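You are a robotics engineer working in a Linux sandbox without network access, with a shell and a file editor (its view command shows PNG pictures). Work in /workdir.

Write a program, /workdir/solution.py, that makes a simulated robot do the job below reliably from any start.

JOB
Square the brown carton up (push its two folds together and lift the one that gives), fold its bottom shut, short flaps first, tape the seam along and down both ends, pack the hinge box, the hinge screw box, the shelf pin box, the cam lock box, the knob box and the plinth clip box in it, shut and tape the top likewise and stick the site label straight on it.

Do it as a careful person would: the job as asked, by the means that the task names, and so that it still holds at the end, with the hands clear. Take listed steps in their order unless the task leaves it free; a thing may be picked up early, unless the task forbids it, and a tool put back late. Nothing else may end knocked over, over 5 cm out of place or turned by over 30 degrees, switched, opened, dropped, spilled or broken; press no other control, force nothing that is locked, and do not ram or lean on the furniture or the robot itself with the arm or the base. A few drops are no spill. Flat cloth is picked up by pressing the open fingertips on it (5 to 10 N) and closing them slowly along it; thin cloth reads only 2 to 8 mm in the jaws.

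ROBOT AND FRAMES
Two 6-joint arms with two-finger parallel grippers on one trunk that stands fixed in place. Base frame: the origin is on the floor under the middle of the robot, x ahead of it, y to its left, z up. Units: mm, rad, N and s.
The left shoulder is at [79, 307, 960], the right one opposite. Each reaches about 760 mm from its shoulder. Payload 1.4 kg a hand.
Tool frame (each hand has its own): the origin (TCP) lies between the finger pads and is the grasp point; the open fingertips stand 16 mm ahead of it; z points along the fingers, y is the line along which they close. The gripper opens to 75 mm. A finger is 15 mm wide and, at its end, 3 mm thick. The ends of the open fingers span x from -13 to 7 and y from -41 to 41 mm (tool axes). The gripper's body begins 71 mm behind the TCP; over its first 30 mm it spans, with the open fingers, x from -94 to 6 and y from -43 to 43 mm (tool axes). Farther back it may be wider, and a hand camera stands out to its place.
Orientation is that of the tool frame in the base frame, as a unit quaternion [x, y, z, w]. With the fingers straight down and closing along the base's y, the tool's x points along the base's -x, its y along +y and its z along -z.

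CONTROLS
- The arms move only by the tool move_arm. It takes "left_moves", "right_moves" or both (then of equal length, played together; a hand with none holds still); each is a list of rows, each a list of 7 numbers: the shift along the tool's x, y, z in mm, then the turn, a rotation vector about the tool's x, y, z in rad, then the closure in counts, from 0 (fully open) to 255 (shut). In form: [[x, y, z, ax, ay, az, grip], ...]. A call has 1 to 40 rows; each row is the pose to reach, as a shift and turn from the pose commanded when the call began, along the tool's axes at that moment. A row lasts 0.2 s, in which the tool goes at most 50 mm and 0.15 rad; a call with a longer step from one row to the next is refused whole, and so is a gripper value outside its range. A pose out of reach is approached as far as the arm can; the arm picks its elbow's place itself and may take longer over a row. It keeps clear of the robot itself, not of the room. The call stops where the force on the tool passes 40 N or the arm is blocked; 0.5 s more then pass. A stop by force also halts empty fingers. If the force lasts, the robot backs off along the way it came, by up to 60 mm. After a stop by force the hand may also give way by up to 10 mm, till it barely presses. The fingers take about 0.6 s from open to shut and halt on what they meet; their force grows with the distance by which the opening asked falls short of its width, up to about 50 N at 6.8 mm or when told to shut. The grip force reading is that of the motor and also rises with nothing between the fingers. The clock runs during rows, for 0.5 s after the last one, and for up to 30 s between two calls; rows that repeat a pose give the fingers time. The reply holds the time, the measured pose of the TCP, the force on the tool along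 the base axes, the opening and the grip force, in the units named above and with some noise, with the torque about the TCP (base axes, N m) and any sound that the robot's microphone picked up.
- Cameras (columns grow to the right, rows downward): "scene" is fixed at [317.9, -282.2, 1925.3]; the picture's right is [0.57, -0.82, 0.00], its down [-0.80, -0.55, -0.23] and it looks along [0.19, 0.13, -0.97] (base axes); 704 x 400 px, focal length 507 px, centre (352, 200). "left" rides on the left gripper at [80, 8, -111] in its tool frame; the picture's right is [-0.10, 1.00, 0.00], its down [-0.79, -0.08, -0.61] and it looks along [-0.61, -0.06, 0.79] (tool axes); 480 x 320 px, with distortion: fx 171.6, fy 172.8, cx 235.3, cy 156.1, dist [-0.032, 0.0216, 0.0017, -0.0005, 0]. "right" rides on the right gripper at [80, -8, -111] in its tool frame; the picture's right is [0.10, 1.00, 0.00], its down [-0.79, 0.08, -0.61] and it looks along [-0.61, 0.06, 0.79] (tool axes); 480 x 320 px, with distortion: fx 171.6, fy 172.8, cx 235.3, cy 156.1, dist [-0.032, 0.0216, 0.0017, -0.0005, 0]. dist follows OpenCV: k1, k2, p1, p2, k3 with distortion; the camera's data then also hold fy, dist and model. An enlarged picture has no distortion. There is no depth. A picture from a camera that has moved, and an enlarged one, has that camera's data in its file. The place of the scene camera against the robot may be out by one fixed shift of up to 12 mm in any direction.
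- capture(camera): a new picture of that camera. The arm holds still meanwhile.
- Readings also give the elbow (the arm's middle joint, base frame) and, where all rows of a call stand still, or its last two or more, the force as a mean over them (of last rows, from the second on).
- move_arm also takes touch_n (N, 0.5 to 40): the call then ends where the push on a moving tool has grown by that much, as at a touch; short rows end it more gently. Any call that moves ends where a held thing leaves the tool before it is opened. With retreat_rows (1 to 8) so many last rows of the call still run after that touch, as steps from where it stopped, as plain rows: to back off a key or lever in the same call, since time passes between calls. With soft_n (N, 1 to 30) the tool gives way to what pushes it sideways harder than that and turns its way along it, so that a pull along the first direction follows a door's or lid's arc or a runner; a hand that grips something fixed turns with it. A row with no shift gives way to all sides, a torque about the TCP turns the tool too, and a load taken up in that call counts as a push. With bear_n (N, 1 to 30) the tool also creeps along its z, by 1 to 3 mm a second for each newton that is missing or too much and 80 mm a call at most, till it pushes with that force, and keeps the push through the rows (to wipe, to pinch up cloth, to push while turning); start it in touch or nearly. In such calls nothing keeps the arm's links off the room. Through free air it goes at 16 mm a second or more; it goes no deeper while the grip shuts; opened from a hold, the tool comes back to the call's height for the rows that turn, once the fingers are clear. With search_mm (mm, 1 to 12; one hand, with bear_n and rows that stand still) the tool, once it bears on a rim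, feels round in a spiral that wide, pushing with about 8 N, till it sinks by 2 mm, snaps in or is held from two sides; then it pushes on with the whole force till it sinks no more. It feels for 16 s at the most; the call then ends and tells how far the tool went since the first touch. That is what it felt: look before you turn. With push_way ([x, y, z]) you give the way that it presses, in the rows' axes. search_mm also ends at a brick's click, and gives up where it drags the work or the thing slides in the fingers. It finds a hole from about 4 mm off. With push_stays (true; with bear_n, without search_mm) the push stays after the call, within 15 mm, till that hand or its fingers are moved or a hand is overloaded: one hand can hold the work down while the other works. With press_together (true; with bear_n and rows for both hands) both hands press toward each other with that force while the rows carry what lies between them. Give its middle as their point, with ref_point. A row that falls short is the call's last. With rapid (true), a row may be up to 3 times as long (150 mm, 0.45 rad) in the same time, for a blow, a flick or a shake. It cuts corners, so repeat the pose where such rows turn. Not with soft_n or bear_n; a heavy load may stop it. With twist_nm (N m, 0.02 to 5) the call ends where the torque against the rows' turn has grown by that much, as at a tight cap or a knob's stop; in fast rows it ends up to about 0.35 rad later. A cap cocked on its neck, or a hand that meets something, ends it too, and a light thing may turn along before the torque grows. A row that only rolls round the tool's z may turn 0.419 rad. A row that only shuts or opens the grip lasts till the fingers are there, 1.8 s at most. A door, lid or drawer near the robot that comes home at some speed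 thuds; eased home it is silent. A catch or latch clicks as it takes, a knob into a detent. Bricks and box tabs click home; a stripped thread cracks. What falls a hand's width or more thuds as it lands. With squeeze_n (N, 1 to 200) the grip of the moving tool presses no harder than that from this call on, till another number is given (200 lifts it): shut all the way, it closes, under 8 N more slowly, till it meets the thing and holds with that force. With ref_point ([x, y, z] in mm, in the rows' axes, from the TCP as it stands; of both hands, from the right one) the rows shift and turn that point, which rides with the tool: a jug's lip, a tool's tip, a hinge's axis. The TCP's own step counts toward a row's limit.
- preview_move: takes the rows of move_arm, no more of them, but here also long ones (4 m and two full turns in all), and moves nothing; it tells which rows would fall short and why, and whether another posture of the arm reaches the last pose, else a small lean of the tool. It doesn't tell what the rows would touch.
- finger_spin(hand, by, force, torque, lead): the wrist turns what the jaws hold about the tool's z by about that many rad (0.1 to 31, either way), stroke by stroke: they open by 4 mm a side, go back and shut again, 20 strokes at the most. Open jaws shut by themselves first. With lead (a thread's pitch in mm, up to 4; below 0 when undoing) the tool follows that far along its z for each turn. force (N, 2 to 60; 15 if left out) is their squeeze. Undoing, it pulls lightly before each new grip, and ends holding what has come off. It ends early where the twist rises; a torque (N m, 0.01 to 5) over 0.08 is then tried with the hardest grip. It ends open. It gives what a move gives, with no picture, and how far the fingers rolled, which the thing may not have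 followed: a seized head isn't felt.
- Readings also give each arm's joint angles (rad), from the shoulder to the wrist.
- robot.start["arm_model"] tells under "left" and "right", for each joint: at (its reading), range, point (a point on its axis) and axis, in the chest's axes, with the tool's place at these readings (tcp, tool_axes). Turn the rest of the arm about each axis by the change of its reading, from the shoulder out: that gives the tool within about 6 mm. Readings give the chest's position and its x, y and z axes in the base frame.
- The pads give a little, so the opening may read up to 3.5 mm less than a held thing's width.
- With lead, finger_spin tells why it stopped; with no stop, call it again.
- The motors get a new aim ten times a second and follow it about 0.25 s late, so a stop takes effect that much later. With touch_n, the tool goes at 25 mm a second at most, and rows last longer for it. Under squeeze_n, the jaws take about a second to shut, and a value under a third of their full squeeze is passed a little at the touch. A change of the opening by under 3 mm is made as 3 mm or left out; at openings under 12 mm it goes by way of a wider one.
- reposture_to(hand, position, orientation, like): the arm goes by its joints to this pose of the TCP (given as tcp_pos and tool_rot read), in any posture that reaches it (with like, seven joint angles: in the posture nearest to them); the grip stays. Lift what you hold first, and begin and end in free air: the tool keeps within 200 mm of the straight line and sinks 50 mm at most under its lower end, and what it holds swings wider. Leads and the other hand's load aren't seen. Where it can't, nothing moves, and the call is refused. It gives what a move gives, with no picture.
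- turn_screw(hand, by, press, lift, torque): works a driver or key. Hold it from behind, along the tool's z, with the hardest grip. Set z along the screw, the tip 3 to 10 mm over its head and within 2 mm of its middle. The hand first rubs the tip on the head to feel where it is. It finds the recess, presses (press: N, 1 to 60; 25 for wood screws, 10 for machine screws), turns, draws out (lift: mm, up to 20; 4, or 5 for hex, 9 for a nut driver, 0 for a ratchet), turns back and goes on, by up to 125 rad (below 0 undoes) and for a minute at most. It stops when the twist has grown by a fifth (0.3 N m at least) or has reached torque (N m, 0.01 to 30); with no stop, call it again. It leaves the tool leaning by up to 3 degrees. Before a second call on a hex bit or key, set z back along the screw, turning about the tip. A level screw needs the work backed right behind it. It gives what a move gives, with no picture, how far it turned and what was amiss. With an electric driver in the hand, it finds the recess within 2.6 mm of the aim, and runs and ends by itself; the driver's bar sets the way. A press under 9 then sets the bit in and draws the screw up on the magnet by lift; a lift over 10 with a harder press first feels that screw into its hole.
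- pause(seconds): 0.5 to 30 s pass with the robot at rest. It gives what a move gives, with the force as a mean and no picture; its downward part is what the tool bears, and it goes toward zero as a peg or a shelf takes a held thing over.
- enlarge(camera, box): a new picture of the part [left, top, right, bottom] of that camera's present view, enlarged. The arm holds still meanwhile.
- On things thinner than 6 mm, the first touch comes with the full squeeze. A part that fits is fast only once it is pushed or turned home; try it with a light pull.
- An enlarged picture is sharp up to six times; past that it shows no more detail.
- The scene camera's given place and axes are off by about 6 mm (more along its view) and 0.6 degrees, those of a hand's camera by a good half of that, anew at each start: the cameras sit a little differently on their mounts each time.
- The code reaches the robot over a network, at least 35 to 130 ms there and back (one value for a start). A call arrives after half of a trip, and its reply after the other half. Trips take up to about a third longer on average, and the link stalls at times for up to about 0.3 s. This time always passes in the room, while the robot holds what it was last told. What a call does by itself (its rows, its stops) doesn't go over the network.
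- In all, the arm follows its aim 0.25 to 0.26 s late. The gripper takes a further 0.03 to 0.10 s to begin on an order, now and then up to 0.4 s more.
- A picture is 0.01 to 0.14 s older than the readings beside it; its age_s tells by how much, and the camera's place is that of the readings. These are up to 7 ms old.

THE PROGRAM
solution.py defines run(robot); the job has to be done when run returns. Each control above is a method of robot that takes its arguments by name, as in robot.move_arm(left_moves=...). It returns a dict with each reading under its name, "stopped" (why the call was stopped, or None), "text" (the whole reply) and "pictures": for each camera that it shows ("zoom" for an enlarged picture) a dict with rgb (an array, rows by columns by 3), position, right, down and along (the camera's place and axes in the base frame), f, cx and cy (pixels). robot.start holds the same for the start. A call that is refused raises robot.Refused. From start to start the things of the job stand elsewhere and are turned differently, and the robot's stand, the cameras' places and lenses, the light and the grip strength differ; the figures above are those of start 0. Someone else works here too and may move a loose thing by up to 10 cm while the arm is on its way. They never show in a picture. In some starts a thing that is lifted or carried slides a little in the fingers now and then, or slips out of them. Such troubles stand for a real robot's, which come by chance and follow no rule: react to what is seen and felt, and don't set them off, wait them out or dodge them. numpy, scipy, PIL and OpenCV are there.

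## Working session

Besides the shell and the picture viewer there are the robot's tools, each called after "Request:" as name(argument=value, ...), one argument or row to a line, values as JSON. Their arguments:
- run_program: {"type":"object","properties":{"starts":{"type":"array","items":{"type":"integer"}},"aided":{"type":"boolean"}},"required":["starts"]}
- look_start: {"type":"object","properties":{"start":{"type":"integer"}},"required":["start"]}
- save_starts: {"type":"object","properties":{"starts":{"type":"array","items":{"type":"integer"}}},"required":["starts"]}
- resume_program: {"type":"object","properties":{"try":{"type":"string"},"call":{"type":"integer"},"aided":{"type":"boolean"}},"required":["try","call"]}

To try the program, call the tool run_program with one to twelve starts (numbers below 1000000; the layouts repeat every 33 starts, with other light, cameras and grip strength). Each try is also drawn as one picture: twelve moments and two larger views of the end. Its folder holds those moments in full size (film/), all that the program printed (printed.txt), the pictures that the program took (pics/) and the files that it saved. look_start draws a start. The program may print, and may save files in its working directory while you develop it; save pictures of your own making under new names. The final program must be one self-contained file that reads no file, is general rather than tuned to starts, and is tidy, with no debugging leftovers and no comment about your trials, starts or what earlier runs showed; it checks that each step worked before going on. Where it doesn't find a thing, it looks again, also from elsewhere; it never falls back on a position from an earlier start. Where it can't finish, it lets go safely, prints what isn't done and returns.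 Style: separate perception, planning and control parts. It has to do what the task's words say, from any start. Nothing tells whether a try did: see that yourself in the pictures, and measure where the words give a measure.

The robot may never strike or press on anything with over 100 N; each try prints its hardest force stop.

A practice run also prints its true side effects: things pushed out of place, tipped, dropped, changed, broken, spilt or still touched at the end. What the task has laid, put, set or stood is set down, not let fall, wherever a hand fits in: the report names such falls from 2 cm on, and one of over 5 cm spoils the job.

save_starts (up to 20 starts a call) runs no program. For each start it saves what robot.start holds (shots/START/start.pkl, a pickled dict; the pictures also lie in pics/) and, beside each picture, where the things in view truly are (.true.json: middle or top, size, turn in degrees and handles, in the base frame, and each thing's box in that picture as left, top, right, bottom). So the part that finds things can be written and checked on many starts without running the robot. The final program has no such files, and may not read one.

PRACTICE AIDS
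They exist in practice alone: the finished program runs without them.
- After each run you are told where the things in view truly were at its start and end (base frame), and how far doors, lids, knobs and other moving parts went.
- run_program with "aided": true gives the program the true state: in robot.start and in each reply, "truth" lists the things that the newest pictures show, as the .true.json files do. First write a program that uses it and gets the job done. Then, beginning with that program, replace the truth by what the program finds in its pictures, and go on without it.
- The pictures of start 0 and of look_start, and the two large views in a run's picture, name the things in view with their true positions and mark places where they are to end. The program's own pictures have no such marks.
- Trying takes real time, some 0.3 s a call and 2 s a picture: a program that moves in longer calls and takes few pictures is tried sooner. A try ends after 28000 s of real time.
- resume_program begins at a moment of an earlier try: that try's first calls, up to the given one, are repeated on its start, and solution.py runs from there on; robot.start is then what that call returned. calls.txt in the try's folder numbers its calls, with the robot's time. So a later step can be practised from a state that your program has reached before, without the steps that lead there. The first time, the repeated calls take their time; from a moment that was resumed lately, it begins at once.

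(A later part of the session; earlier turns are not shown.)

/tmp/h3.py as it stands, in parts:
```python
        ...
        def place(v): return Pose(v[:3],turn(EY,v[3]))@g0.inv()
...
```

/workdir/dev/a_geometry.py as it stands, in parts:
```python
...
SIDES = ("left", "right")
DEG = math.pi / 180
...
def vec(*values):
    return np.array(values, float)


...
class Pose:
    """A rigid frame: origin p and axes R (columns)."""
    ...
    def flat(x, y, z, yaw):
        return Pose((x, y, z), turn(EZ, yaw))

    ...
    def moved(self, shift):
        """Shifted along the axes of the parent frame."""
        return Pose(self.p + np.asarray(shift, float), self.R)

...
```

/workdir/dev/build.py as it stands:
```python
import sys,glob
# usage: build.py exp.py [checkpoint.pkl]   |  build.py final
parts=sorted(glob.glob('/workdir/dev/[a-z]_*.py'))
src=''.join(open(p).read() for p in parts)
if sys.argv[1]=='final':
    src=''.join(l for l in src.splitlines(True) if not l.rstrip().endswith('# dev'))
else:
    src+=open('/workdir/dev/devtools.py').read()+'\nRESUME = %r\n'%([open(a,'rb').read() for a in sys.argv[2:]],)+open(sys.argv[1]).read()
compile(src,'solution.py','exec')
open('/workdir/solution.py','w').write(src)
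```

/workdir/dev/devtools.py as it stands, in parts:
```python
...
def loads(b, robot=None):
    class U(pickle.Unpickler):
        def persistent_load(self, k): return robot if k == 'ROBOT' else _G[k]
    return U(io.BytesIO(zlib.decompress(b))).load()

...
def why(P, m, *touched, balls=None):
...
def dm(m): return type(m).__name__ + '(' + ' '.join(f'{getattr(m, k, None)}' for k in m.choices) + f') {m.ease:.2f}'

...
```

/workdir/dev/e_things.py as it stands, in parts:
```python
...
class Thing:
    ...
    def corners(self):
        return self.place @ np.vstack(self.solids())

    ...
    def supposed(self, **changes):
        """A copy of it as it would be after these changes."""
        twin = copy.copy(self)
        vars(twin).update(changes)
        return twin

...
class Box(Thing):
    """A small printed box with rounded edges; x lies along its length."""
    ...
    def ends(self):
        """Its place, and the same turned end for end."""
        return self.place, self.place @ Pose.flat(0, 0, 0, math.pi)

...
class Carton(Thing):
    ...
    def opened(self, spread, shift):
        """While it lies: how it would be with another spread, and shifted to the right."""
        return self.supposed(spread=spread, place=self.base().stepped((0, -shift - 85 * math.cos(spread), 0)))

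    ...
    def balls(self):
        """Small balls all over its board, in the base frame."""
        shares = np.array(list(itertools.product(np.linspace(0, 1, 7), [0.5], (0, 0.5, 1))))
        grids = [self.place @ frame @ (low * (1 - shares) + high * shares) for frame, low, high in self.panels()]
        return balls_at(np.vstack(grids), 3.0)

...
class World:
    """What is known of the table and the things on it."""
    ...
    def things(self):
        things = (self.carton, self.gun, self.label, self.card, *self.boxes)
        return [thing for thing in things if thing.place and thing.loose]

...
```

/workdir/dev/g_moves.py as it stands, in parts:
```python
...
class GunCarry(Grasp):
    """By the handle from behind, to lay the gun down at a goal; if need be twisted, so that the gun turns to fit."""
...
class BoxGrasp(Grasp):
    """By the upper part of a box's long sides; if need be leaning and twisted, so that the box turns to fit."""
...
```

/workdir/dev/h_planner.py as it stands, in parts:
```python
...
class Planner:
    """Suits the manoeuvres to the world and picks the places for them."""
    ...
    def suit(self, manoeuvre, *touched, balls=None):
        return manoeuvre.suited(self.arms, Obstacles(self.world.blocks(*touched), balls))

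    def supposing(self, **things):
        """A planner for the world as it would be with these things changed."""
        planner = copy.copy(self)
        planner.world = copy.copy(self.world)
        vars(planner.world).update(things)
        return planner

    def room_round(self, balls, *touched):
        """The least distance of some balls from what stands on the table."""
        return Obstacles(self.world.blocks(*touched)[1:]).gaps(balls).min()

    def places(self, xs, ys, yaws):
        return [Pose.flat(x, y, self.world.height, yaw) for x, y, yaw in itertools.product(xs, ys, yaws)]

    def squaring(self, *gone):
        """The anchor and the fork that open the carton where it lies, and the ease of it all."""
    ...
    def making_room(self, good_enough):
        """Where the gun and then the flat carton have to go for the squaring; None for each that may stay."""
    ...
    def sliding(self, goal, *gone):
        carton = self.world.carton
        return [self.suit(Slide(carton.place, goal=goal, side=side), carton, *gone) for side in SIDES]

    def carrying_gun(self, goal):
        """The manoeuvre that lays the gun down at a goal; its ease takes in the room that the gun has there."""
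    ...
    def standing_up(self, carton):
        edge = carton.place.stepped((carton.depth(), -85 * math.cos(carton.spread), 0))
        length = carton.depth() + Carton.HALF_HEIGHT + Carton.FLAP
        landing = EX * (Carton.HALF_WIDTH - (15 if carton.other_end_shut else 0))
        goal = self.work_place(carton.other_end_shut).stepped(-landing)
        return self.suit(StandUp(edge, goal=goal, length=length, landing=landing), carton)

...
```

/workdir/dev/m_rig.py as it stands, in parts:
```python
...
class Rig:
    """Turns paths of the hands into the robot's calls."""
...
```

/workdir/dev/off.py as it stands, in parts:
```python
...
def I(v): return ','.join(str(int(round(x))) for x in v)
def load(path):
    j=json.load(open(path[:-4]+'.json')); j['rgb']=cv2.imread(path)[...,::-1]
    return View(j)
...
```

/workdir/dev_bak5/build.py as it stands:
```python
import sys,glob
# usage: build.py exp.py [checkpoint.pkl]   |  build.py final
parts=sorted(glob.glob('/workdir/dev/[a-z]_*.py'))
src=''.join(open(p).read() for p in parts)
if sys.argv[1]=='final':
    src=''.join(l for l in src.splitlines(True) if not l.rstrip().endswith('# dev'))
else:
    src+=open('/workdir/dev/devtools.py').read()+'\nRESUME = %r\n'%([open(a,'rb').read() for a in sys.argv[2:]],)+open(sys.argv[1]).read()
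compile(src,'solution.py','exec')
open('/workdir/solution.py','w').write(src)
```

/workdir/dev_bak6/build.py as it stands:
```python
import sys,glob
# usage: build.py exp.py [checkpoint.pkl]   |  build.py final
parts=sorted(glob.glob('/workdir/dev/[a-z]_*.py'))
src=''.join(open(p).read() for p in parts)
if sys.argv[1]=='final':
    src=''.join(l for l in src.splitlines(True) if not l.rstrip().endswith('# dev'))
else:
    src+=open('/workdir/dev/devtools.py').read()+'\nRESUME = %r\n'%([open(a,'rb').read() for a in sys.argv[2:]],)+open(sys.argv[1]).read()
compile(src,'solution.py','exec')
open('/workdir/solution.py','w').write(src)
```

Request:
run_program(
  starts=[22,23,24,25,26,27,28,29],
  aided=true,
)

```text
start 22: the program ran to its end; ended at 100 s after 63 calls; force stops 0; side effects: none; picture: runs/100_start22/film.png
truly, at the start (base frame, mm): brown carton middle [445.0, -220.0, 742.0], turned -90.0 degrees; hinge box middle [341.0, 190.0, 758.0], turned -101.0 degrees; brown carton inside top [400.0, -220.0, 828.0], turned -90.0 degrees; hinge screw box middle [332.0, 41.0, 756.0], turned -92.0 degrees; shelf pin box middle [332.0, -38.0, 754.0], turned -89.0 degrees; cam lock box middle [442.0, 120.0, 757.0], turned -88.0 degrees; knob box middle [447.0, 22.0, 759.0], turned -115.0 degrees; plinth clip box middle [476.0, 203.0, 757.0], turned -145.0 degrees; site label middle [565.0, 25.0, 815.0], turned -90.0 degrees; brown carton left bottom flap middle [355.0, -185.0, 749.0], turned to 0.0 degrees (shut 90.0, open 0.0); brown carton front bottom flap middle [351.0, -220.0, 742.0], turned to 0.0 degrees (shut 90.0, open 0.0); brown carton left wall middle [445.0, -185.0, 749.0], turned to 2.0 degrees (shut 90.0, open 0.0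); brown carton back bottom flap middle [351.0, -390.0, 752.0], turned to 0.0 degrees (shut 90.0, open 0.0); brown carton left top flap middle [535.0, -185.0, 749.0], turned to 0.0 degrees (shut 90.0, open 0.0); brown carton back wall middle [445.0, -390.0, 752.0], turned to 178.0 degrees (shut 90.0, open 0.0); brown carton front top flap middle [539.0, -220.0, 742.0], turned to 0.0 degrees (shut 90.0, open 0.0)
truly, at the end (base frame, mm): brown carton middle [445.0, -220.0, 742.0], turned -90.0 degrees; hinge box middle [341.0, 190.0, 758.0], turned -101.0 degrees; brown carton inside top [400.0, -220.0, 828.0], turned -90.0 degrees; hinge screw box middle [332.0, 41.0, 756.0], turned -92.0 degrees; shelf pin box middle [332.0, -38.0, 754.0], turned -89.0 degrees; cam lock box middle [442.0, 120.0, 757.0], turned -88.0 degrees; knob box middle [447.0, 22.0, 759.0], turned -115.0 degrees; plinth clip box middle [476.0, 203.0, 757.0], turned -145.0 degrees; site label middle [565.0, 25.0, 815.0], turned -90.0 degrees; brown carton back bottom flap middle [351.0, -390.0, 752.0], turned to 0.0 degrees (shut 90.0, open 0.0)
truly, parts that move: brown carton left bottom flap turns from 90 (shut) to 0 (open) degrees: 0 at the start, 0 to 0 on the way, 0 at the end; brown carton front bottom flap turns from 90 (shut) to 0 (open) degrees: 0 at the start, 0 to 0 on the way, 0 at the end; brown carton left wall turns from 90 (shut) to 0 (open) degrees: 2 at the start, 2 to 2 on the way, 2 at the end; brown carton back bottom flap turns from 90 (shut) to 0 (open) degrees: 0 at the start, 0 to 0 on the way, 0 at the end; brown carton left top flap turns from 90 (shut) to 0 (open) degrees: 0 at the start, 0 to 0 on the way, 0 at the end; brown carton back wall turns from 90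 (shut) to 0 (open) degrees: 178 at the start, 178 to 178 on the way, 178 at the end; brown carton front top flap turns from 90 (shut) to 0 (open) degrees: 0 at the start, 0 to 0 on the way, 0 at the end; brown carton back top flap turns from 90 (shut) to 0 (open) degrees: 0 at the start, 0 to 0 on the way, 0 at the end
The carton is packed, taped and labelled.

start 23: the program ran to its end; ended at 102 s after 63 calls; force stops 0; side effects: none; picture: runs/100_start23/film.png
truly, at the start (base frame, mm): brown carton middle [545.0, -170.0, 742.0], turned -90.0 degrees; hinge box middle [432.0, 170.0, 758.0], turned -88.0 degrees; brown carton inside top [500.0, -170.0, 828.0], turned -90.0 degrees; hinge screw box middle [432.0, 91.0, 756.0], turned -92.0 degrees; shelf pin box middle [502.0, 250.0, 754.0], turned -74.0 degrees; cam lock box middle [542.0, 170.0, 757.0], turned -88.0 degrees; knob box middle [577.0, 16.0, 759.0], turned -168.0 degrees; plinth clip box middle [374.0, 7.0, 757.0], turned 178.0 degrees; site label middle [665.0, 75.0, 815.0], turned -90.0 degrees; brown carton left bottom flap middle [455.0, -135.0, 749.0], turned to 0.0 degrees (shut 90.0, open 0.0); brown carton front bottom flap middle [451.0, -170.0, 742.0], turned to 0.0 degrees (shut 90.0, open 0.0); brown carton left wall middle [545.0, -135.0, 749.0], turned to 2.0 degrees (shut 90.0, open 0.0); brown carton back bottom flap middle [451.0, -340.0, 752.0], turned to 0.0 degrees (shut 90.0, open 0.0); brown carton back wall middle [545.0, -340.0, 752.0], turned to 178.0 degrees (shut 90.0, open 0.0); brown carton left top flap middle [635.0, -135.0, 749.0], turned to 0.0 degrees (shut 90.0, open 0.0); brown carton front top flap middle [639.0, -170.0, 742.0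], turned to 0.0 degrees (shut 90.0, open 0.0)
truly, at the end (base frame, mm): brown carton middle [545.0, -170.0, 742.0], turned -90.0 degrees; hinge box middle [432.0, 170.0, 758.0], turned -88.0 degrees; brown carton inside top [500.0, -170.0, 828.0], turned -90.0 degrees; hinge screw box middle [432.0, 91.0, 756.0], turned -92.0 degrees; shelf pin box middle [502.0, 250.0, 754.0], turned -74.0 degrees; cam lock box middle [542.0, 170.0, 757.0], turned -88.0 degrees; knob box middle [577.0, 16.0, 759.0], turned -168.0 degrees; plinth clip box middle [374.0, 7.0, 757.0], turned 178.0 degrees; site label middle [665.0, 75.0, 815.0], turned -90.0 degrees
truly, parts that move: brown carton left bottom flap turns from 90 (shut) to 0 (open) degrees: 0 at the start, 0 to 0 on the way, 0 at the end; brown carton front bottom flap turns from 90 (shut) to 0 (open) degrees: 0 at the start, 0 to 0 on the way, 0 at the end; brown carton left wall turns from 90 (shut) to 0 (open) degrees: 2 at the start, 2 to 2 on the way, 2 at the end; brown carton back bottom flap turns from 90 (shut) to 0 (open) degrees: 0 at the start, 0 to 0 on the way, 0 at the end; brown carton back wall turns from 90 (shut) to 0 (open) degrees: 178 at the start, 178 to 178 on the way, 178 at the end; brown carton left top flap turns from 90 (shut) to 0 (open) degrees: 0 at the start, 0 to 0 on the way, 0 at the end; brown carton front top flap turns from 90 (shut) to 0 (open) degrees: 0 at the start, 0 to 0 on the way, 0 at the end; brown carton right bottom flap turns from 90 (shut) to 0 (open) degrees: -0 at the start, -0 to -0 on the way, -0 at the end
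The carton is packed, taped and labelled.

start 24: the program ran to its end; ended at 100 s after 63 calls; force stops 0; side effects: none; picture: runs/100_start24/film.png
truly, at the start (base frame, mm): brown carton middle [456.0, -119.0, 742.0], turned -112.0 degrees; hinge box middle [296.0, 201.0, 758.0], turned -3.0 degrees; brown carton inside top [415.0, -102.0, 828.0], turned -112.0 degrees; hinge screw box middle [258.0, 329.0, 756.0], turned 64.0 degrees; shelf pin box middle [297.0, 63.0, 754.0], turned -98.0 degrees; cam lock box middle [496.0, 270.0, 757.0], turned 22.0 degrees; knob box middle [465.0, 128.0, 759.0], turned 158.0 degrees; plinth clip box middle [387.0, 294.0, 757.0], turned 118.0 degrees; site label middle [567.0, 130.0, 815.0], turned -108.0 degrees; brown carton front bottom flap middle [369.0, -84.0, 742.0], turned to 0.0 degrees (shut 90.0, open 0.0); brown carton left bottom flap middle [386.0, -53.0, 749.0], turned to 0.0 degrees (shut 90.0, open 0.0); brown carton back bottom flap middle [305.0, -241.0, 752.0], turned to 0.0 degrees (shut 90.0, open 0.0); brown carton left wall middle [469.0, -87.0, 749.0], turned to 2.0 degrees (shut 90.0, open 0.0); label feeder middle [592.0, 122.0, 777.0], turned -108.0 degrees; brown carton back wall middle [391.0, -276.0, 752.0], turned to 178.0 degrees (shut 90.0, open 0.0); brown carton left top flap middle [552.0, -121.0, 749.0], turned to 0.0 degrees (shut 90.0, open 0.0)
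truly, at the end (base frame, mm): brown carton middle [456.0, -119.0, 742.0], turned -112.0 degrees; hinge box middle [296.0, 201.0, 758.0], turned -3.0 degrees; brown carton inside top [415.0, -102.0, 828.0], turned -112.0 degrees; hinge screw box middle [258.0, 329.0, 756.0], turned 64.0 degrees; shelf pin box middle [297.0, 63.0, 754.0], turned -98.0 degrees; cam lock box middle [496.0, 270.0, 757.0], turned 22.0 degrees; knob box middle [465.0, 128.0, 759.0], turned 158.0 degrees; plinth clip box middle [387.0, 294.0, 757.0], turned 118.0 degrees; site label middle [567.0, 130.0, 815.0], turned -108.0 degrees
truly, parts that move: brown carton front bottom flap turns from 90 (shut) to 0 (open) degrees: 0 at the start, 0 to 0 on the way, 0 at the end; brown carton left bottom flap turns from 90 (shut) to 0 (open) degrees: 0 at the start, 0 to 0 on the way, 0 at the end; brown carton back bottom flap turns from 90 (shut) to 0 (open) degrees: 0 at the start, 0 to 0 on the way, 0 at the end; brown carton left wall turns from 90 (shut) to 0 (open) degrees: 2 at the start, 2 to 2 on the way, 2 at the end; brown carton back wall turns from 90 (shut) to 0 (open) degrees: 178 at the start, 178 to 178 on the way, 178 at the end; brown carton left top flap turns from 90 (shut) to 0 (open) degrees: 0 at the start, 0 to 0 on the way, 0 at the end; brown carton front top flap turns from 90 (shut) to 0 (open) degrees: 0 at the start, 0 to 0 on the way, 0 at the end; brown carton back top flap turns from 90 (shut) to 0 (open) degrees: 0 at the start, 0 to 0 on the way, 0 at the end
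The carton is packed, taped and labelled.

start 25: the program ran to its end; ended at 103 s after 63 calls; force stops 0; side effects: none; picture: runs/100_start25/film.png
truly, at the start (base frame, mm): brown carton middle [494.0, -270.0, 742.0], turned -64.0 degrees; hinge box middle [511.0, 164.0, 758.0], turned -2.0 degrees; brown carton inside top [454.0, -289.0, 828.0], turned -64.0 degrees; hinge screw box middle [430.0, 43.0, 756.0], turned -86.0 degrees; shelf pin box middle [421.0, -82.0, 754.0], turned -172.0 degrees; cam lock box middle [696.0, 132.0, 757.0], turned -70.0 degrees; knob box middle [533.0, 63.0, 759.0], turned -69.0 degrees; plinth clip box middle [562.0, -29.0, 757.0], turned -83.0 degrees; site label middle [677.0, -7.0, 815.0], turned -117.0 degrees; brown carton left bottom flap middle [398.0, -278.0, 749.0], turned to 0.0 degrees (shut 90.0, open 0.0); brown carton front bottom flap middle [410.0, -311.0, 742.0], turned to 0.0 degrees (shut 90.0, open 0.0); brown carton left wall middle [479.0, -238.0, 749.0], turned to 2.0 degrees (shut 90.0, open 0.0); brown carton left top flap middle [560.0, -199.0, 749.0], turned to 0.0 degrees (shut 90.0, open 0.0); brown carton back bottom flap middle [485.0, -464.0, 752.0], turned to 0.0 degrees (shut 90.0, open 0.0); brown carton front top flap middle [579.0, -229.0, 742.0], turned to 0.0 degrees (shut 90.0, open 0.0); brown carton back wall middle [569.0, -422.0, 752.0], turned to 178.0 degrees (shut 90.0, open 0.0)
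truly, at the end (base frame, mm): brown carton middle [494.0, -270.0, 742.0], turned -64.0 degrees; hinge box middle [511.0, 164.0, 758.0], turned -2.0 degrees; brown carton inside top [454.0, -289.0, 828.0], turned -64.0 degrees; hinge screw box middle [430.0, 43.0, 756.0], turned -86.0 degrees; shelf pin box middle [421.0, -82.0, 754.0], turned -172.0 degrees; cam lock box middle [696.0, 132.0, 757.0], turned -70.0 degrees; knob box middle [533.0, 63.0, 759.0], turned -69.0 degrees; plinth clip box middle [562.0, -29.0, 757.0], turned -83.0 degrees; site label middle [677.0, -7.0, 815.0], turned -117.0 degrees
truly, parts that move: brown carton left bottom flap turns from 90 (shut) to 0 (open) degrees: 0 at the start, 0 to 0 on the way, 0 at the end; brown carton front bottom flap turns from 90 (shut) to 0 (open) degrees: 0 at the start, 0 to 0 on the way, 0 at the end; brown carton left wall turns from 90 (shut) to 0 (open) degrees: 2 at the start, 2 to 2 on the way, 2 at the end; brown carton left top flap turns from 90 (shut) to 0 (open) degrees: 0 at the start, 0 to 0 on the way, 0 at the end; brown carton back bottom flap turns from 90 (shut) to 0 (open) degrees: 0 at the start, 0 to 0 on the way, 0 at the end; brown carton front top flap turns from 90 (shut) to 0 (open) degrees: 0 at the start, 0 to 0 on the way, 0 at the end; brown carton back wall turns from 90 (shut) to 0 (open) degrees: 178 at the start, 178 to 178 on the way, 178 at the end; brown carton back top flap turns from 90 (shut) to 0 (open) degrees: 0 at the start, 0 to 0 on the way, 0 at the end
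The carton is packed, taped and labelled.

start 26: the program ran to its end; ended at 99 s after 63 calls; force stops 0; side effects: none; picture: runs/100_start26/film.png
truly, at the start (base frame, mm): brown carton middle [488.0, -120.0, 742.0], turned -87.0 degrees; hinge box middle [365.0, 301.0, 758.0], turned 24.0 degrees; brown carton inside top [443.0, -123.0, 828.0], turned -87.0 degrees; hinge screw box middle [362.0, 57.0, 756.0], turned -61.0 degrees; shelf pin box middle [480.0, 316.0, 754.0], turned 172.0 degrees; cam lock box middle [469.0, 68.0, 757.0], turned -58.0 degrees; knob box middle [388.0, 168.0, 759.0], turned -79.0 degrees; plinth clip box middle [632.0, 281.0, 757.0], turned -151.0 degrees; site label middle [644.0, 118.0, 815.0], turned -85.0 degrees; brown carton left bottom flap middle [396.0, -90.0, 749.0], turned to 0.0 degrees (shut 90.0, open 0.0); brown carton front bottom flap middle [394.0, -126.0, 742.0], turned to 0.0 degrees (shut 90.0, open 0.0); brown carton left wall middle [486.0, -85.0, 749.0], turned to 2.0 degrees (shut 90.0, open 0.0); brown carton back bottom flap middle [403.0, -295.0, 752.0], turned to 0.0 degrees (shut 90.0, open 0.0); brown carton back wall middle [497.0, -290.0, 752.0], turned to 178.0 degrees (shut 90.0, open 0.0); brown carton left top flap middle [576.0, -80.0, 749.0], turned to 0.0 degrees (shut 90.0, open 0.0); brown carton front top flap middle [581.0, -115.0, 742.0], turned to 0.0 degrees (shut 90.0, open 0.0)
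truly, at the end (base frame, mm): brown carton middle [488.0, -120.0, 742.0], turned -87.0 degrees; hinge box middle [365.0, 301.0, 758.0], turned 24.0 degrees; brown carton inside top [443.0, -123.0, 828.0], turned -87.0 degrees; hinge screw box middle [362.0, 57.0, 756.0], turned -61.0 degrees; shelf pin box middle [480.0, 316.0, 754.0], turned 172.0 degrees; cam lock box middle [469.0, 68.0, 757.0], turned -58.0 degrees; knob box middle [388.0, 168.0, 759.0], turned -79.0 degrees; plinth clip box middle [632.0, 281.0, 757.0], turned -151.0 degrees; site label middle [644.0, 118.0, 815.0], turned -85.0 degrees
truly, parts that move: brown carton left bottom flap turns from 90 (shut) to 0 (open) degrees: 0 at the start, 0 to 0 on the way, 0 at the end; brown carton front bottom flap turns from 90 (shut) to 0 (open) degrees: 0 at the start, 0 to 0 on the way, 0 at the end; brown carton left wall turns from 90 (shut) to 0 (open) degrees: 2 at the start, 2 to 2 on the way, 2 at the end; brown carton back bottom flap turns from 90 (shut) to 0 (open) degrees: 0 at the start, 0 to 0 on the way, 0 at the end; brown carton back wall turns from 90 (shut) to 0 (open) degrees: 178 at the start, 178 to 178 on the way, 178 at the end; brown carton left top flap turns from 90 (shut) to 0 (open) degrees: 0 at the start, 0 to 0 on the way, 0 at the end; brown carton front top flap turns from 90 (shut) to 0 (open) degrees: 0 at the start, 0 to 0 on the way, 0 at the end; brown carton back top flap turns from 90 (shut) to 0 (open) degrees: 0 at the start, 0 to 0 on the way, 0 at the end
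The carton is packed, taped and labelled.

start 27: the program ran to its end; ended at 102 s after 63 calls; force stops 0; side effects: none; picture: runs/100_start27/film.png
truly, at the start (base frame, mm): hinge box middle [363.0, 156.0, 758.0], turned 136.0 degrees; brown carton inside top [439.0, -245.0, 828.0], turned -92.0 degrees; hinge screw box middle [365.0, 52.0, 756.0], turned 8.0 degrees; shelf pin box middle [486.0, 68.0, 754.0], turned 34.0 degrees; cam lock box middle [478.0, 202.0, 757.0], turned -32.0 degrees; knob box middle [535.0, -37.0, 759.0], turned -118.0 degrees; plinth clip box middle [409.0, -49.0, 757.0], turned 133.0 degrees; site label middle [668.0, 18.0, 815.0], turned -112.0 degrees; brown carton left bottom flap middle [395.0, -208.0, 749.0], turned to 0.0 degrees (shut 90.0, open 0.0); brown carton front bottom flap middle [390.0, -243.0, 742.0], turned to 0.0 degrees (shut 90.0, open 0.0); brown carton left wall middle [485.0, -211.0, 749.0], turned to 2.0 degrees (shut 90.0, open 0.0); brown carton back bottom flap middle [383.0, -412.0, 752.0], turned to 0.0 degrees (shut 90.0, open 0.0); brown carton back wall middle [477.0, -416.0, 752.0], turned to 178.0 degrees (shut 90.0, open 0.0); brown carton left top flap middle [575.0, -215.0, 749.0], turned to 0.0 degrees (shut 90.0, open 0.0); brown carton front top flap middle [577.0, -250.0, 742.0], turned to 0.0 degrees (shut 90.0, open 0.0); brown carton back top flap middle [570.0, -420.0, 752.0], turned to 0.0 degrees (shut 90.0, open 0.0)
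truly, at the end (base frame, mm): hinge box middle [363.0, 156.0, 758.0], turned 136.0 degrees; brown carton inside top [439.0, -245.0, 828.0], turned -92.0 degrees; hinge screw box middle [365.0, 52.0, 756.0], turned 8.0 degrees; shelf pin box middle [486.0, 68.0, 754.0], turned 34.0 degrees; cam lock box middle [478.0, 202.0, 757.0], turned -32.0 degrees; knob box middle [535.0, -37.0, 759.0], turned -118.0 degrees; plinth clip box middle [409.0, -49.0, 757.0], turned 133.0 degrees; site label middle [668.0, 18.0, 815.0], turned -112.0 degrees; brown carton right bottom flap middle [385.0, -448.0, 745.0], turned to -0.0 degrees (shut 90.0, open 0.0); brown carton back bottom flap middle [383.0, -412.0, 752.0], turned to 0.0 degrees (shut 90.0, open 0.0)
truly, parts that move: brown carton left bottom flap turns from 90 (shut) to 0 (open) degrees: 0 at the start, 0 to 0 on the way, 0 at the end; brown carton front bottom flap turns from 90 (shut) to 0 (open) degrees: 0 at the start, 0 to 0 on the way, 0 at the end; brown carton left wall turns from 90 (shut) to 0 (open) degrees: 2 at the start, 2 to 2 on the way, 2 at the end; brown carton back bottom flap turns from 90 (shut) to 0 (open) degrees: 0 at the start, 0 to 0 on the way, 0 at the end; brown carton back wall turns from 90 (shut) to 0 (open) degrees: 178 at the start, 178 to 178 on the way, 178 at the end; brown carton left top flap turns from 90 (shut) to 0 (open) degrees: 0 at the start, 0 to 0 on the way, 0 at the end; brown carton front top flap turns from 90 (shut) to 0 (open) degrees: 0 at the start, 0 to 0 on the way, 0 at the end; brown carton back top flap turns from 90 (shut) to 0 (open) degrees: 0 at the start, 0 to 0 on the way, 0 at the end
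The carton is packed, taped and labelled.

start 28: the program ran to its end; ended at 105 s after 63 calls; force stops 0; side effects: none; picture: runs/100_start28/film.png
truly, at the start (base frame, mm): brown carton middle [395.0, -220.0, 742.0], turned -90.0 degrees; hinge box middle [290.0, 158.0, 758.0], turned -22.0 degrees; brown carton inside top [350.0, -220.0, 828.0], turned -90.0 degrees; hinge screw box middle [227.0, 48.0, 756.0], turned -4.0 degrees; shelf pin box middle [282.0, -38.0, 754.0], turned -89.0 degrees; cam lock box middle [382.0, 217.0, 757.0], turned 86.0 degrees; knob box middle [392.0, 41.0, 759.0], turned -92.0 degrees; plinth clip box middle [371.0, -59.0, 757.0], turned 106.0 degrees; site label middle [515.0, 25.0, 815.0], turned -90.0 degrees; brown carton left bottom flap middle [305.0, -185.0, 749.0], turned to 0.0 degrees (shut 90.0, open 0.0); brown carton front bottom flap middle [301.0, -220.0, 742.0], turned to 0.0 degrees (shut 90.0, open 0.0); label feeder middle [541.0, 25.0, 777.0], turned -90.0 degrees; brown carton left wall middle [395.0, -185.0, 749.0], turned to 2.0 degrees (shut 90.0, open 0.0); brown carton back bottom flap middle [301.0, -390.0, 752.0], turned to 0.0 degrees (shut 90.0, open 0.0); brown carton back wall middle [395.0, -390.0, 752.0], turned to 178.0 degrees (shut 90.0, open 0.0); brown carton left top flap middle [485.0, -185.0, 749.0], turned to 0.0 degrees (shut 90.0, open 0.0)
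truly, at the end (base frame, mm): brown carton middle [395.0, -220.0, 742.0], turned -90.0 degrees; hinge box middle [290.0, 158.0, 758.0], turned -22.0 degrees; brown carton inside top [350.0, -220.0, 828.0], turned -90.0 degrees; hinge screw box middle [227.0, 48.0, 756.0], turned -4.0 degrees; shelf pin box middle [282.0, -38.0, 754.0], turned -89.0 degrees; cam lock box middle [382.0, 217.0, 757.0], turned 86.0 degrees; knob box middle [392.0, 41.0, 759.0], turned -92.0 degrees; plinth clip box middle [371.0, -59.0, 757.0], turned 106.0 degrees; site label middle [515.0, 25.0, 815.0], turned -90.0 degrees; brown carton back bottom flap middle [301.0, -390.0, 752.0], turned to 0.0 degrees (shut 90.0, open 0.0)
truly, parts that move: brown carton left bottom flap turns from 90 (shut) to 0 (open) degrees: 0 at the start, 0 to 0 on the way, 0 at the end; brown carton front bottom flap turns from 90 (shut) to 0 (open) degrees: 0 at the start, 0 to 0 on the way, 0 at the end; brown carton left wall turns from 90 (shut) to 0 (open) degrees: 2 at the start, 2 to 2 on the way, 2 at the end; brown carton back bottom flap turns from 90 (shut) to 0 (open) degrees: 0 at the start, 0 to 0 on the way, 0 at the end; brown carton back wall turns from 90 (shut) to 0 (open) degrees: 178 at the start, 178 to 178 on the way, 178 at the end; brown carton left top flap turns from 90 (shut) to 0 (open) degrees: 0 at the start, 0 to 0 on the way, 0 at the end; brown carton front top flap turns from 90 (shut) to 0 (open) degrees: 0 at the start, 0 to 0 on the way, 0 at the end; brown carton back top flap turns from 90 (shut) to 0 (open) degrees: 0 at the start, 0 to 0 on the way, 0 at the end
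The carton is packed, taped and labelled.

start 29: the program ran to its end; ended at 101 s after 63 calls; force stops 0; side effects: none; picture: runs/100_start29/film.png
truly, at the start (base frame, mm): brown carton middle [378.0, -272.0, 742.0], turned -59.0 degrees; hinge box middle [264.0, 32.0, 758.0], turned 173.0 degrees; brown carton inside top [340.0, -295.0, 828.0], turned -59.0 degrees; hinge screw box middle [269.0, 162.0, 756.0], turned 112.0 degrees; shelf pin box middle [407.0, 1.0, 754.0], turned -12.0 degrees; cam lock box middle [378.0, 155.0, 757.0], turned -76.0 degrees; knob box middle [301.0, -55.0, 759.0], turned -80.0 degrees; plinth clip box middle [494.0, 138.0, 757.0], turned 133.0 degrees; site label middle [561.0, 8.0, 815.0], turned -104.0 degrees; brown carton left wall middle [360.0, -242.0, 749.0], turned to 2.0 degrees (shut 90.0, open 0.0); brown carton left bottom flap middle [283.0, -288.0, 749.0], turned to 0.0 degrees (shut 90.0, open 0.0); brown carton front bottom flap middle [298.0, -320.0, 742.0], turned to 0.0 degrees (shut 90.0, open 0.0); brown carton left top flap middle [437.0, -196.0, 749.0], turned to 0.0 degrees (shut 90.0, open 0.0); brown carton front top flap middle [459.0, -224.0, 742.0], turned to 0.0 degrees (shut 90.0, open 0.0); brown carton back wall middle [465.0, -418.0, 752.0], turned to 178.0 degrees (shut 90.0, open 0.0); brown carton back bottom flap middle [385.0, -466.0, 752.0], turned to 0.0 degrees (shut 90.0, open 0.0)
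truly, at the end (base frame, mm): brown carton middle [378.0, -272.0, 742.0], turned -59.0 degrees; hinge box middle [264.0, 32.0, 758.0], turned 173.0 degrees; brown carton inside top [340.0, -295.0, 828.0], turned -59.0 degrees; hinge screw box middle [269.0, 162.0, 756.0], turned 112.0 degrees; shelf pin box middle [407.0, 1.0, 754.0], turned -12.0 degrees; cam lock box middle [378.0, 155.0, 757.0], turned -76.0 degrees; knob box middle [301.0, -55.0, 759.0], turned -80.0 degrees; plinth clip box middle [494.0, 138.0, 757.0], turned 133.0 degrees; site label middle [561.0, 8.0, 815.0], turned -104.0 degrees; brown carton front bottom flap middle [298.0, -320.0, 742.0], turned to 0.0 degrees (shut 90.0, open 0.0); brown carton left bottom flap middle [283.0, -288.0, 749.0], turned to 0.0 degrees (shut 90.0, open 0.0)
truly, parts that move: brown carton left wall turns from 90 (shut) to 0 (open) degrees: 2 at the start, 2 to 2 on the way, 2 at the end; brown carton left bottom flap turns from 90 (shut) to 0 (open) degrees: 0 at the start, 0 to 0 on the way, 0 at the end; brown carton front bottom flap turns from 90 (shut) to 0 (open) degrees: 0 at the start, 0 to 0 on the way, 0 at the end; brown carton left top flap turns from 90 (shut) to 0 (open) degrees: 0 at the start, 0 to 0 on the way, 0 at the end; brown carton front top flap turns from 90 (shut) to 0 (open) degrees: 0 at the start, 0 to 0 on the way, 0 at the end; brown carton back wall turns from 90 (shut) to 0 (open) degrees: 178 at the start, 178 to 178 on the way, 178 at the end; brown carton back bottom flap turns from 90 (shut) to 0 (open) degrees: 0 at the start, 0 to 0 on the way, 0 at the end; brown carton back top flap turns from 90 (shut) to 0 (open) degrees: 0 at the start, 0 to 0 on the way, 0 at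 the end
The carton is packed, taped and labelled.
```

```bash
cd /workdir/dev; python3 build.py final; cat > mkw.py <<'E'
exec(open('/workdir/dev/off.py').read())
W={}
for f in sorted(glob.glob('/workdir/runs/*/cp_01.pkl')):
    s=int(f.split('start')[1].split('/')[0])%33
    try: n,job=loads(open(f,'rb').read())
    except Exception as e: continue
    w=job.world; W[s]=dict(edge=w.edge,height=w.height,things={t.name:(*t.place.p[:2],t.place.yaw) for t in (w.carton,w.gun,w.label,w.card,*w.boxes) if t.place})
pickle.dump(W,open('worlds.pkl','wb'))
for s in sorted(W):
    w=W[s]; T=w['things']; f=lambda v:f'{v[0]:.0f},{v[1]:.0f}/{v[2]/DEG:.0f}'
    B=[v for k,v in T.items() if 'box' in k]
    print(s,f"edge {w['edge']:.0f}",*[f(T[k]) for k in list(T)[:4]],'boxes x',I([min(b[0] for b in B),max(b[0] for b in B)]),'y',I([min(b[1] for b in B),max(b[1] for b in B)]))
E
OMP_NUM_THREADS=1 python3 mkw.py; cat >> off.py <<'E'
def planner_for(s):
    d=pickle.load(open('/workdir/dev/worlds.pkl','rb'))[s] if isinstance(s,int) else s
    w=World(); w.edge=d['edge']; w.height=740.0; w.surveyed=True
    for t in (w.carton,w.gun,w.label,w.card,*w.boxes):
        if t.name in d['things']: x,y,a=d['things'][t.name]; t.place=Pose.flat(x,y,740,a)
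    w.leftmost=max(t.corners()[:,1].max() for t in w.things())
    class R: start=pickle.load(open('/workdir/shots/3/start.pkl','rb'))
    rig=Rig(R); return Planner({k:h.arm for k,h in rig.hands.items()},w)
E
cat > /tmp/a1.py <<'E'
exec(open('/workdir/dev/off.py').read())
n,job=loads(open('/workdir/runs/100_start25/cp_01.pkl','rb').read()); P=job.planner; w=job.world
g,c=P.making_room(P.GOOD); print(g and (I(g.p),g.yaw/DEG), c and (I(c.p),c.yaw/DEG))
m=P.suit(GunCarry(w.gun.place),w.gun); print(dm(m),why(P,m,w.gun))
if g:
  m=P.carrying_gun(g); print(dm(m))
  if m.goal: print(why(P,m,w.gun))
print('squaring',P.squaring()[2],P.squaring(w.gun)[2])
n,job=loads(open('/workdir/runs/100_start28/cp_01.pkl','rb').read()); P=job.planner; w=job.world
b=w.boxes[1]; print(b.name,I(b.place.p),b.place.yaw/DEG,b.length,b.width,b.height,w.edge)
w.carton.loose=False; w.boxes[0].loose=False
for dx in (0,-13):
  b.place=b.place.moved((dx,0,0))
  for side in SIDES:
    for e in b.ends():
      m=P.suit(BoxGrasp(e,box=b,side=side),b); print(dx,side,round(e.yaw/DEG),dm(m),why(P,m,b))
print(Box.KINDS)
E
OMP_NUM_THREADS=1 python3 /tmp/a1.py
```

```text
0 edge 349 544,-354/-0 569,-661/1 664,-24/0 814,-424/0 boxes x 385,627 y -95,113
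1 edge 194 375,-178/-3 427,-484/-26 566,143/20 664,-172/8 boxes x 257,444 y 92,387
2 edge 345 496,-322/13 586,-577/21 664,19/-8 778,-424/4 boxes x 418,673 y -51,242
3 edge 341 514,-357/3 610,-627/-9 718,-80/28 808,-370/-4 boxes x 390,551 y -99,195
4 edge 303 481,-301/-0 507,-587/12 619,75/-13 688,-226/0 boxes x 352,578 y 23,235
5 edge 241 487,-264/3 519,-564/-17 548,45/-14 724,-382/0 boxes x 305,542 y 45,277
6 edge 253 448,-294/-10 465,-579/20 613,7/35 682,-298/0 boxes x 321,646 y 11,284
7 edge 247 408,-201/-0 459,-506/1 576,132/-21 676,-256/4 boxes x 285,518 y 67,324
8 edge 299 487,-218/21 536,-506/-16 644,107/8 754,-208/8 boxes x 344,537 y 43,279
9 edge 199 441,-314/1 447,-601/5 539,3/-2 640,-466/4 boxes x 270,492 y -56,217
10 edge 295 487,-362/-1 508,-670/1 610,-34/-1 754,-436/0 boxes x 340,514 y -96,88
11 edge 241 477,-208/12 519,-523/19 553,187/0 730,-280/4 boxes x 289,510 y 57,329
12 edge 354 548,-260/26 595,-561/-12 731,-19/32 784,-382/4 boxes x 415,656 y 5,261
13 edge 200 393,-308/-0 416,-614/1 515,21/-0 664,-382/0 boxes x 255,438 y -42,197
14 edge 344 523,-311/-10 580,-646/23 684,-24/-14 802,-310/0 boxes x 400,725 y -42,201
15 edge 244 440,-202/0 467,-509/3 557,128/0 706,-274/0 boxes x 301,448 y 41,313
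16 edge 296 530,-343/19 564,-659/23 668,-72/-5 760,-466/8 boxes x 338,663 y -74,186
17 edge 206 461,-345/-8 424,-664/2 520,-28/-0 670,-430/0 boxes x 301,413 y -98,167
18 edge 200 330,-267/-7 451,-583/14 548,95/5 598,-238/20 boxes x 280,472 y 0,283
19 edge 299 500,-281/20 573,-535/13 661,27/24 766,-400/4 boxes x 332,550 y -40,245
20 edge 297 515,-229/-13 553,-535/-15 625,107/24 754,-250/0 boxes x 381,550 y 32,271
21 edge 301 496,-307/-0 520,-614/1 617,23/-0 766,-376/0 boxes x 351,583 y 44,193
22 edge 241 436,-305/-0 460,-611/2 556,26/0 706,-376/0 boxes x 323,467 y -37,204
23 edge 349 543,-258/-0 568,-566/2 664,72/-0 814,-328/0 boxes x 372,576 y 5,247
24 edge 192 415,-202/-23 424,-554/11 560,124/-18 604,-310/0 boxes x 251,489 y 58,325
25 edge 353 536,-347/26 638,-600/16 680,-7/-27 832,-358/0 boxes x 425,700 y -83,164
26 edge 295 488,-207/3 509,-477/6 642,116/5 754,-160/4 boxes x 359,631 y 56,316
27 edge 294 474,-333/-3 525,-619/-1 664,15/-22 754,-418/-4 boxes x 358,530 y -50,202
28 edge 197 391,-301/0 416,-608/2 510,28/0 658,-370/0 boxes x 222,387 y -56,220
29 edge 201 423,-343/31 424,-638/-3 560,10/-13 652,-394/12 boxes x 264,492 y -54,162
('638,-630,743', 14.999999999999998) ('536,-297,743', 26.000911175351614)
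GunCarry(42 -8) 1.00 step0 joints -38,67,44,31,32,-35
GunCarry(42 0) -1.33
step2 joints None
squaring -5.77464829275686 -5.77464829275686
hinge screw box 222,51,741 85.71886854355789 70 46 32 196.63091786443727
0 left 86 BoxGrasp(108 12 0 -20) 0.71 step0 joints -38,9,136,30,-17,-105
0 left -94 BoxGrasp(84 12 -15 0) 0.62 step1 ball0 table 4mm
0 right 86 BoxGrasp(84 12 15 0) 0.62 step1 ball1 table 4mm
0 right -94 BoxGrasp(108 20 -15 20) -1.60 step0 aim
-13 left 86 BoxGrasp(84 20 15 -20) -0.65 step1 ball12 stand -5mm
-13 left -94 BoxGrasp(60 12 -15 0) -0.33 step1 ball15 stand -3mm
-13 right 86 BoxGrasp(84 12 15 0) -0.36 step1 ball12 stand -3mm
-13 right -94 BoxGrasp(96 20 -15 20) -1.87 step0 aim
(('hinge box', 'blue', (78, 52, 36)), ('hinge screw box', 'red', (70, 46, 32)), ('shelf pin box', 'yellow', (62, 42, 28)), ('cam lock box', 'green', (74, 50, 34)), ('knob box', 'black', (76, 46, 38)), ('plinth clip box', 'orange', (68, 44, 34)))
```

```bash
nproc; cat > /tmp/a2.py <<'E'
exec(open('/workdir/dev/off.py').read())
P=planner_for(25); w=P.world; c=w.carton; g=w.gun
x,y,_=c.place.p
for pl in P.places(x+vec(0,-35,-70),y+vec(0,-25,25,50),vec(26,17,8)*DEG):
    moved=c.supposed(place=pl); Q=P.supposing(carton=moved); a,f,e=Q.squaring(g)
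    su=Q.standing_up(moved.opened(math.pi/2,a.shift))
    print(I(pl.p[:2]),round(pl.yaw/DEG),f'room {P.room_round(moved.balls(),c,g):.0f} edge {pl.p[0]-w.edge-95:.0f}',[round(float(s.ease),2) for s in P.sliding(pl,g)],f'{e:.2f}',a.shift,a.along,dm(a),why(Q,a,c,g),dm(f),dm(su))
E
OMP_NUM_THREADS=1 python3 /tmp/a2.py
```

```text
2
536,-347 26 room 47 edge 88 [-5.77, -5.77] -5.77 0 0 Anchor(55 22) 0.97 step2 ball0 table 6mm Fork(88) -5.77 StandUp(30 65 90) 1.00
536,-347 17 room 46 edge 88 [-5.77, -5.77] 0.61 0 -32 Anchor(85 22) 0.64 step2 ball12 shelf  5mm Fork(56) 0.65 StandUp(30 65 90) 1.00
536,-347 8 room 39 edge 88 [-5.77, -5.77] 0.97 50 0 Anchor(55 22) 0.97 step2 ball0 table 6mm Fork(56) 1.00 StandUp(30 65 90) 1.00
536,-372 26 room 66 edge 88 [-5.77, -5.77] -1.01 100 32 Anchor(55 42) -0.01 step2 joints -54,86,31,14,28,-82 Fork(88) -5.77 StandUp(30 65 90) 1.00
536,-372 17 room 68 edge 88 [-5.77, -5.77] -2.28 100 32 Anchor(55 42) -1.28 step2 aim Fork(88) -5.77 StandUp(30 65 90) 1.00
536,-372 8 room 64 edge 88 [-5.77, -5.77] 0.95 25 0 Anchor(65 32) 0.95 step2 ball0 table 6mm Fork(56) 1.00 StandUp(30 65 90) 1.00
536,-322 26 room 24 edge 88 [-5.77, -5.77] -1.59 0 18 Anchor(85 22) -0.59 step2 ball8 shelf  -4mm Fork(88) -5.77 StandUp(30 65 90) 1.00
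536,-322 17 room 24 edge 88 [-5.77, -5.77] 0.22 25 -18 Anchor(85 22) 0.22 step1 ball4 shelf  1mm Fork(56) 1.00 StandUp(30 65 90) 1.00
536,-322 8 room 15 edge 88 [-5.77, -5.77] 0.97 100 0 Anchor(55 22) 0.97 step2 ball0 table 6mm Fork(56) 1.00 StandUp(30 65 90) 1.00
536,-297 26 room -1 edge 88 [-5.77, -5.77] -2.00 25 0 Anchor(85 22) -1.00 step1 ball0 shelf  -9mm Fork(88) -5.77 StandUp(30 65 90) 1.00
536,-297 17 room -1 edge 88 [-5.77, -5.77] 0.91 75 0 Anchor(75 22) 0.91 step2 ball0 table 5mm Fork(56) 1.00 StandUp(30 65 90) 1.00
536,-297 8 room -4 edge 88 [-5.77, -5.77] 0.79 100 0 Anchor(65 22) 0.95 step2 ball0 table 6mm Fork(56) 1.00 StandUp(30 65 90) 1.00
501,-347 26 room 28 edge 53 [-5.77, -5.77] -5.77 0 0 Anchor(65 22) 0.95 step2 ball0 table 6mm Fork(88) -5.77 StandUp(30 65 90) 1.00
501,-347 17 room 37 edge 53 [-5.77, -5.77] 0.91 25 -18 Anchor(75 22) 0.91 step2 ball22 shelf  10mm Fork(56) 1.00 StandUp(30 65 90) 1.00
501,-347 8 room 34 edge 53 [-5.77, -5.77] 0.91 25 0 Anchor(75 22) 0.91 step2 ball0 table 5mm Fork(64) 1.00 StandUp(35 65 90) 0.95
501,-372 26 room 53 edge 53 [-5.77, -5.77] -5.77 0 0 Anchor(75 22) 0.91 step2 ball0 table 5mm Fork(88) -5.77 StandUp(30 65 90) 1.00
501,-372 17 room 61 edge 53 [-5.77, -5.77] 0.91 0 -18 Anchor(75 22) 0.91 step2 ball0 table 5mm Fork(56) 0.91 StandUp(30 65 90) 1.00
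501,-372 8 room 59 edge 53 [-5.77, -5.77] 0.91 0 0 Anchor(75 32) 0.91 step2 ball0 table 5mm Fork(56) 1.00 StandUp(40 65 90) 1.00
501,-322 26 room 5 edge 53 [-5.77, -5.77] 0.91 50 -32 Anchor(75 22) 0.91 step2 ball0 table 5mm Fork(56) 0.94 StandUp(30 65 90) 1.00
501,-322 17 room 12 edge 53 [-5.77, -5.77] 0.91 50 32 Anchor(75 22) 0.91 step2 ball0 table 5mm Fork(56) 1.00 StandUp(30 65 90) 1.00
501,-322 8 room 9 edge 53 [-5.77, -5.77] 0.91 50 0 Anchor(75 22) 0.91 step2 ball0 table 5mm Fork(64) 1.00 StandUp(35 65 90) 0.99
501,-297 26 room -4 edge 53 [-5.77, -5.77] 0.97 75 -18 Anchor(55 22) 0.97 step2 ball0 table 6mm Fork(56) 1.00 StandUp(30 65 90) 1.00
501,-297 17 room -4 edge 53 [-5.77, -5.77] 0.91 75 32 Anchor(75 22) 0.91 step2 ball0 table 5mm Fork(56) 1.00 StandUp(30 65 90) 1.00
501,-297 8 room -4 edge 53 [-5.77, -5.77] 0.91 75 0 Anchor(75 22) 0.91 step2 ball0 table 5mm Fork(64) 1.00 StandUp(35 65 90) 1.00
466,-347 26 room 15 edge 18 [-5.77, -5.77] 0.53 25 0 Anchor(85 22) 0.86 step2 ball0 table 5mm Fork(56) 0.80 StandUp(30 65 90) 1.00
466,-347 17 room 24 edge 18 [-5.77, -5.77] 0.97 50 18 Anchor(55 22) 0.97 step2 ball0 table 6mm Fork(56) 1.00 StandUp(30 65 90) 1.00
466,-347 8 room 29 edge 18 [-5.77, -5.77] 0.95 50 -18 Anchor(65 22) 0.95 step2 ball0 table 6mm Fork(72) 1.00 StandUp(40 65 90) 1.00
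466,-372 26 room 38 edge 18 [-5.77, -5.77] -3.04 0 -18 Anchor(85 22) 0.86 step2 ball0 table 5mm Fork(56) -1.25 StandUp(30 65 90) 1.00
466,-372 17 room 48 edge 18 [-5.77, -5.77] 0.86 25 0 Anchor(85 22) 0.86 step2 ball0 table 5mm Fork(56) 1.00 StandUp(30 65 90) 1.00
466,-372 8 room 54 edge 18 [-5.77, -5.77] 0.95 25 -18 Anchor(65 22) 0.95 step2 ball0 table 6mm Fork(72) 1.00 StandUp(40 65 90) 1.00
466,-322 26 room -1 edge 18 [-5.77, -5.77] 0.95 75 18 Anchor(65 22) 0.95 step2 ball0 table 6mm Fork(56) 1.00 StandUp(30 65 90) 1.00
466,-322 17 room -0 edge 18 [-5.77, -5.77] 0.95 75 -18 Anchor(65 22) 0.95 step2 ball0 table 6mm Fork(64) 1.00 StandUp(30 65 90) 1.00
466,-322 8 room 4 edge 18 [-5.77, -5.77] 0.89 50 32 Anchor(75 22) 0.91 step2 ball0 table 5mm Fork(64) 1.00 StandUp(40 65 90) 1.00
466,-297 26 room -4 edge 18 [-5.77, -5.77] 0.97 100 18 Anchor(55 22) 0.97 step2 ball0 table 6mm Fork(56) 1.00 StandUp(30 65 90) 1.00
466,-297 17 room -2 edge 18 [-5.77, -5.77] 0.97 100 -18 Anchor(55 22) 0.97 step2 ball0 table 6mm Fork(64) 1.00 StandUp(30 65 90) 1.00
466,-297 8 room -4 edge 18 [-5.77, -5.77] 0.86 75 18 Anchor(85 22) 0.86 step2 ball0 table 5mm Fork(64) 1.00 StandUp(40 65 90) 1.00
```

```bash
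cd /workdir/runs/099_start28; head -3 calls.txt; grep -n -i "left the\|stop" calls.txt | cut -c1-200; sed -n '300,420p' calls.txt | cut -c1-60 | paste - - - | head -45
```

```text
1 3.6 s move_arm
2 4.5 s reposture_to
3 7.7 s move_arm
300 505.7 s enlarge	301 508.0 s move_arm	302 509.8 s move_arm
303 512.8 s move_arm	304 515.8 s move_arm	305 515.9 s enlarge
306 516.0 s enlarge	307 517.8 s move_arm	308 520.2 s move_arm
309 522.0 s move_arm	310 524.1 s move_arm	311 526.6 s move_arm
312 527.5 s move_arm	313 529.5 s move_arm	314 531.5 s move_arm
315 532.4 s reposture_to	316 534.6 s move_arm	317 536.3 s move_arm
318 536.4 s enlarge	319 536.5 s enlarge	320 536.7 s enlarge
321 536.9 s enlarge	322 537.0 s enlarge	323 539.8 s move_arm
324 543.7 s move_arm	325 545.8 s move_arm	326 546.7 s reposture_to
327 546.8 s enlarge	328 546.9 s enlarge	329 547.1 s enlarge
330 548.8 s move_arm	331 551.2 s move_arm	332 552.9 s move_arm
333 553.7 s move_arm	334 555.5 s move_arm	335 556.4 s move_arm
336 557.2 s reposture_to	337 559.5 s move_arm	338 561.1 s move_arm
339 561.2 s enlarge	340 561.4 s enlarge	341 561.5 s enlarge
342 561.7 s enlarge	343 561.9 s enlarge	344 562.0 s enlarge
345 562.3 s enlarge	346 565.0 s move_arm	347 567.3 s move_arm
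348 568.1 s reposture_to	349 568.2 s enlarge	350 568.4 s enlarge
351 568.5 s enlarge	352 570.3 s move_arm	353 572.8 s move_arm
354 574.6 s move_arm	355 576.7 s move_arm	356 578.7 s move_arm
357 579.6 s move_arm	358 581.4 s move_arm	359 583.7 s move_arm
360 584.5 s reposture_to	361 586.7 s move_arm	362 588.4 s move_arm
363 588.5 s enlarge	364 588.6 s enlarge	365 588.8 s enlarge
366 589.0 s enlarge	367 589.2 s enlarge	368 589.3 s enlarge
369 589.5 s enlarge	370 594.7 s move_arm	371 594.8 s enlarge
372 595.0 s enlarge	373 595.1 s enlarge	374 596.9 s move_arm
375 600.1 s move_arm	376 601.9 s move_arm	377 603.4 s move_arm
378 605.6 s move_arm	379 607.2 s move_arm	380 607.4 s enlarge
381 607.5 s enlarge	382 607.6 s enlarge	383 611.7 s move_arm
384 614.2 s move_arm	385 615.0 s reposture_to	386 615.1 s enlarge
387 615.3 s enlarge	388 615.4 s enlarge	389 617.1 s move_arm
390 620.2 s move_arm	391 622.0 s move_arm	392 626.3 s move_arm
393 626.5 s enlarge	394 626.6 s enlarge	395 628.9 s move_arm
396 630.7 s move_arm	397 633.8 s move_arm	398 637.2 s move_arm
399 637.4 s enlarge	400 637.5 s enlarge	401 639.3 s move_arm
402 642.3 s move_arm	403 644.1 s move_arm	404 645.8 s move_arm
405 648.0 s move_arm	406 649.7 s move_arm	407 649.8 s enlarge
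408 649.9 s enlarge	409 653.9 s move_arm	410 658.0 s move_arm
411 658.1 s enlarge	412 658.2 s enlarge	413 658.4 s enlarge
414 660.1 s move_arm	415 663.1 s move_arm	416 665.0 s move_arm
417 671.5 s move_arm	418 671.7 s enlarge	419 671.8 s enlarge
420 672.0 s enlarge		
```

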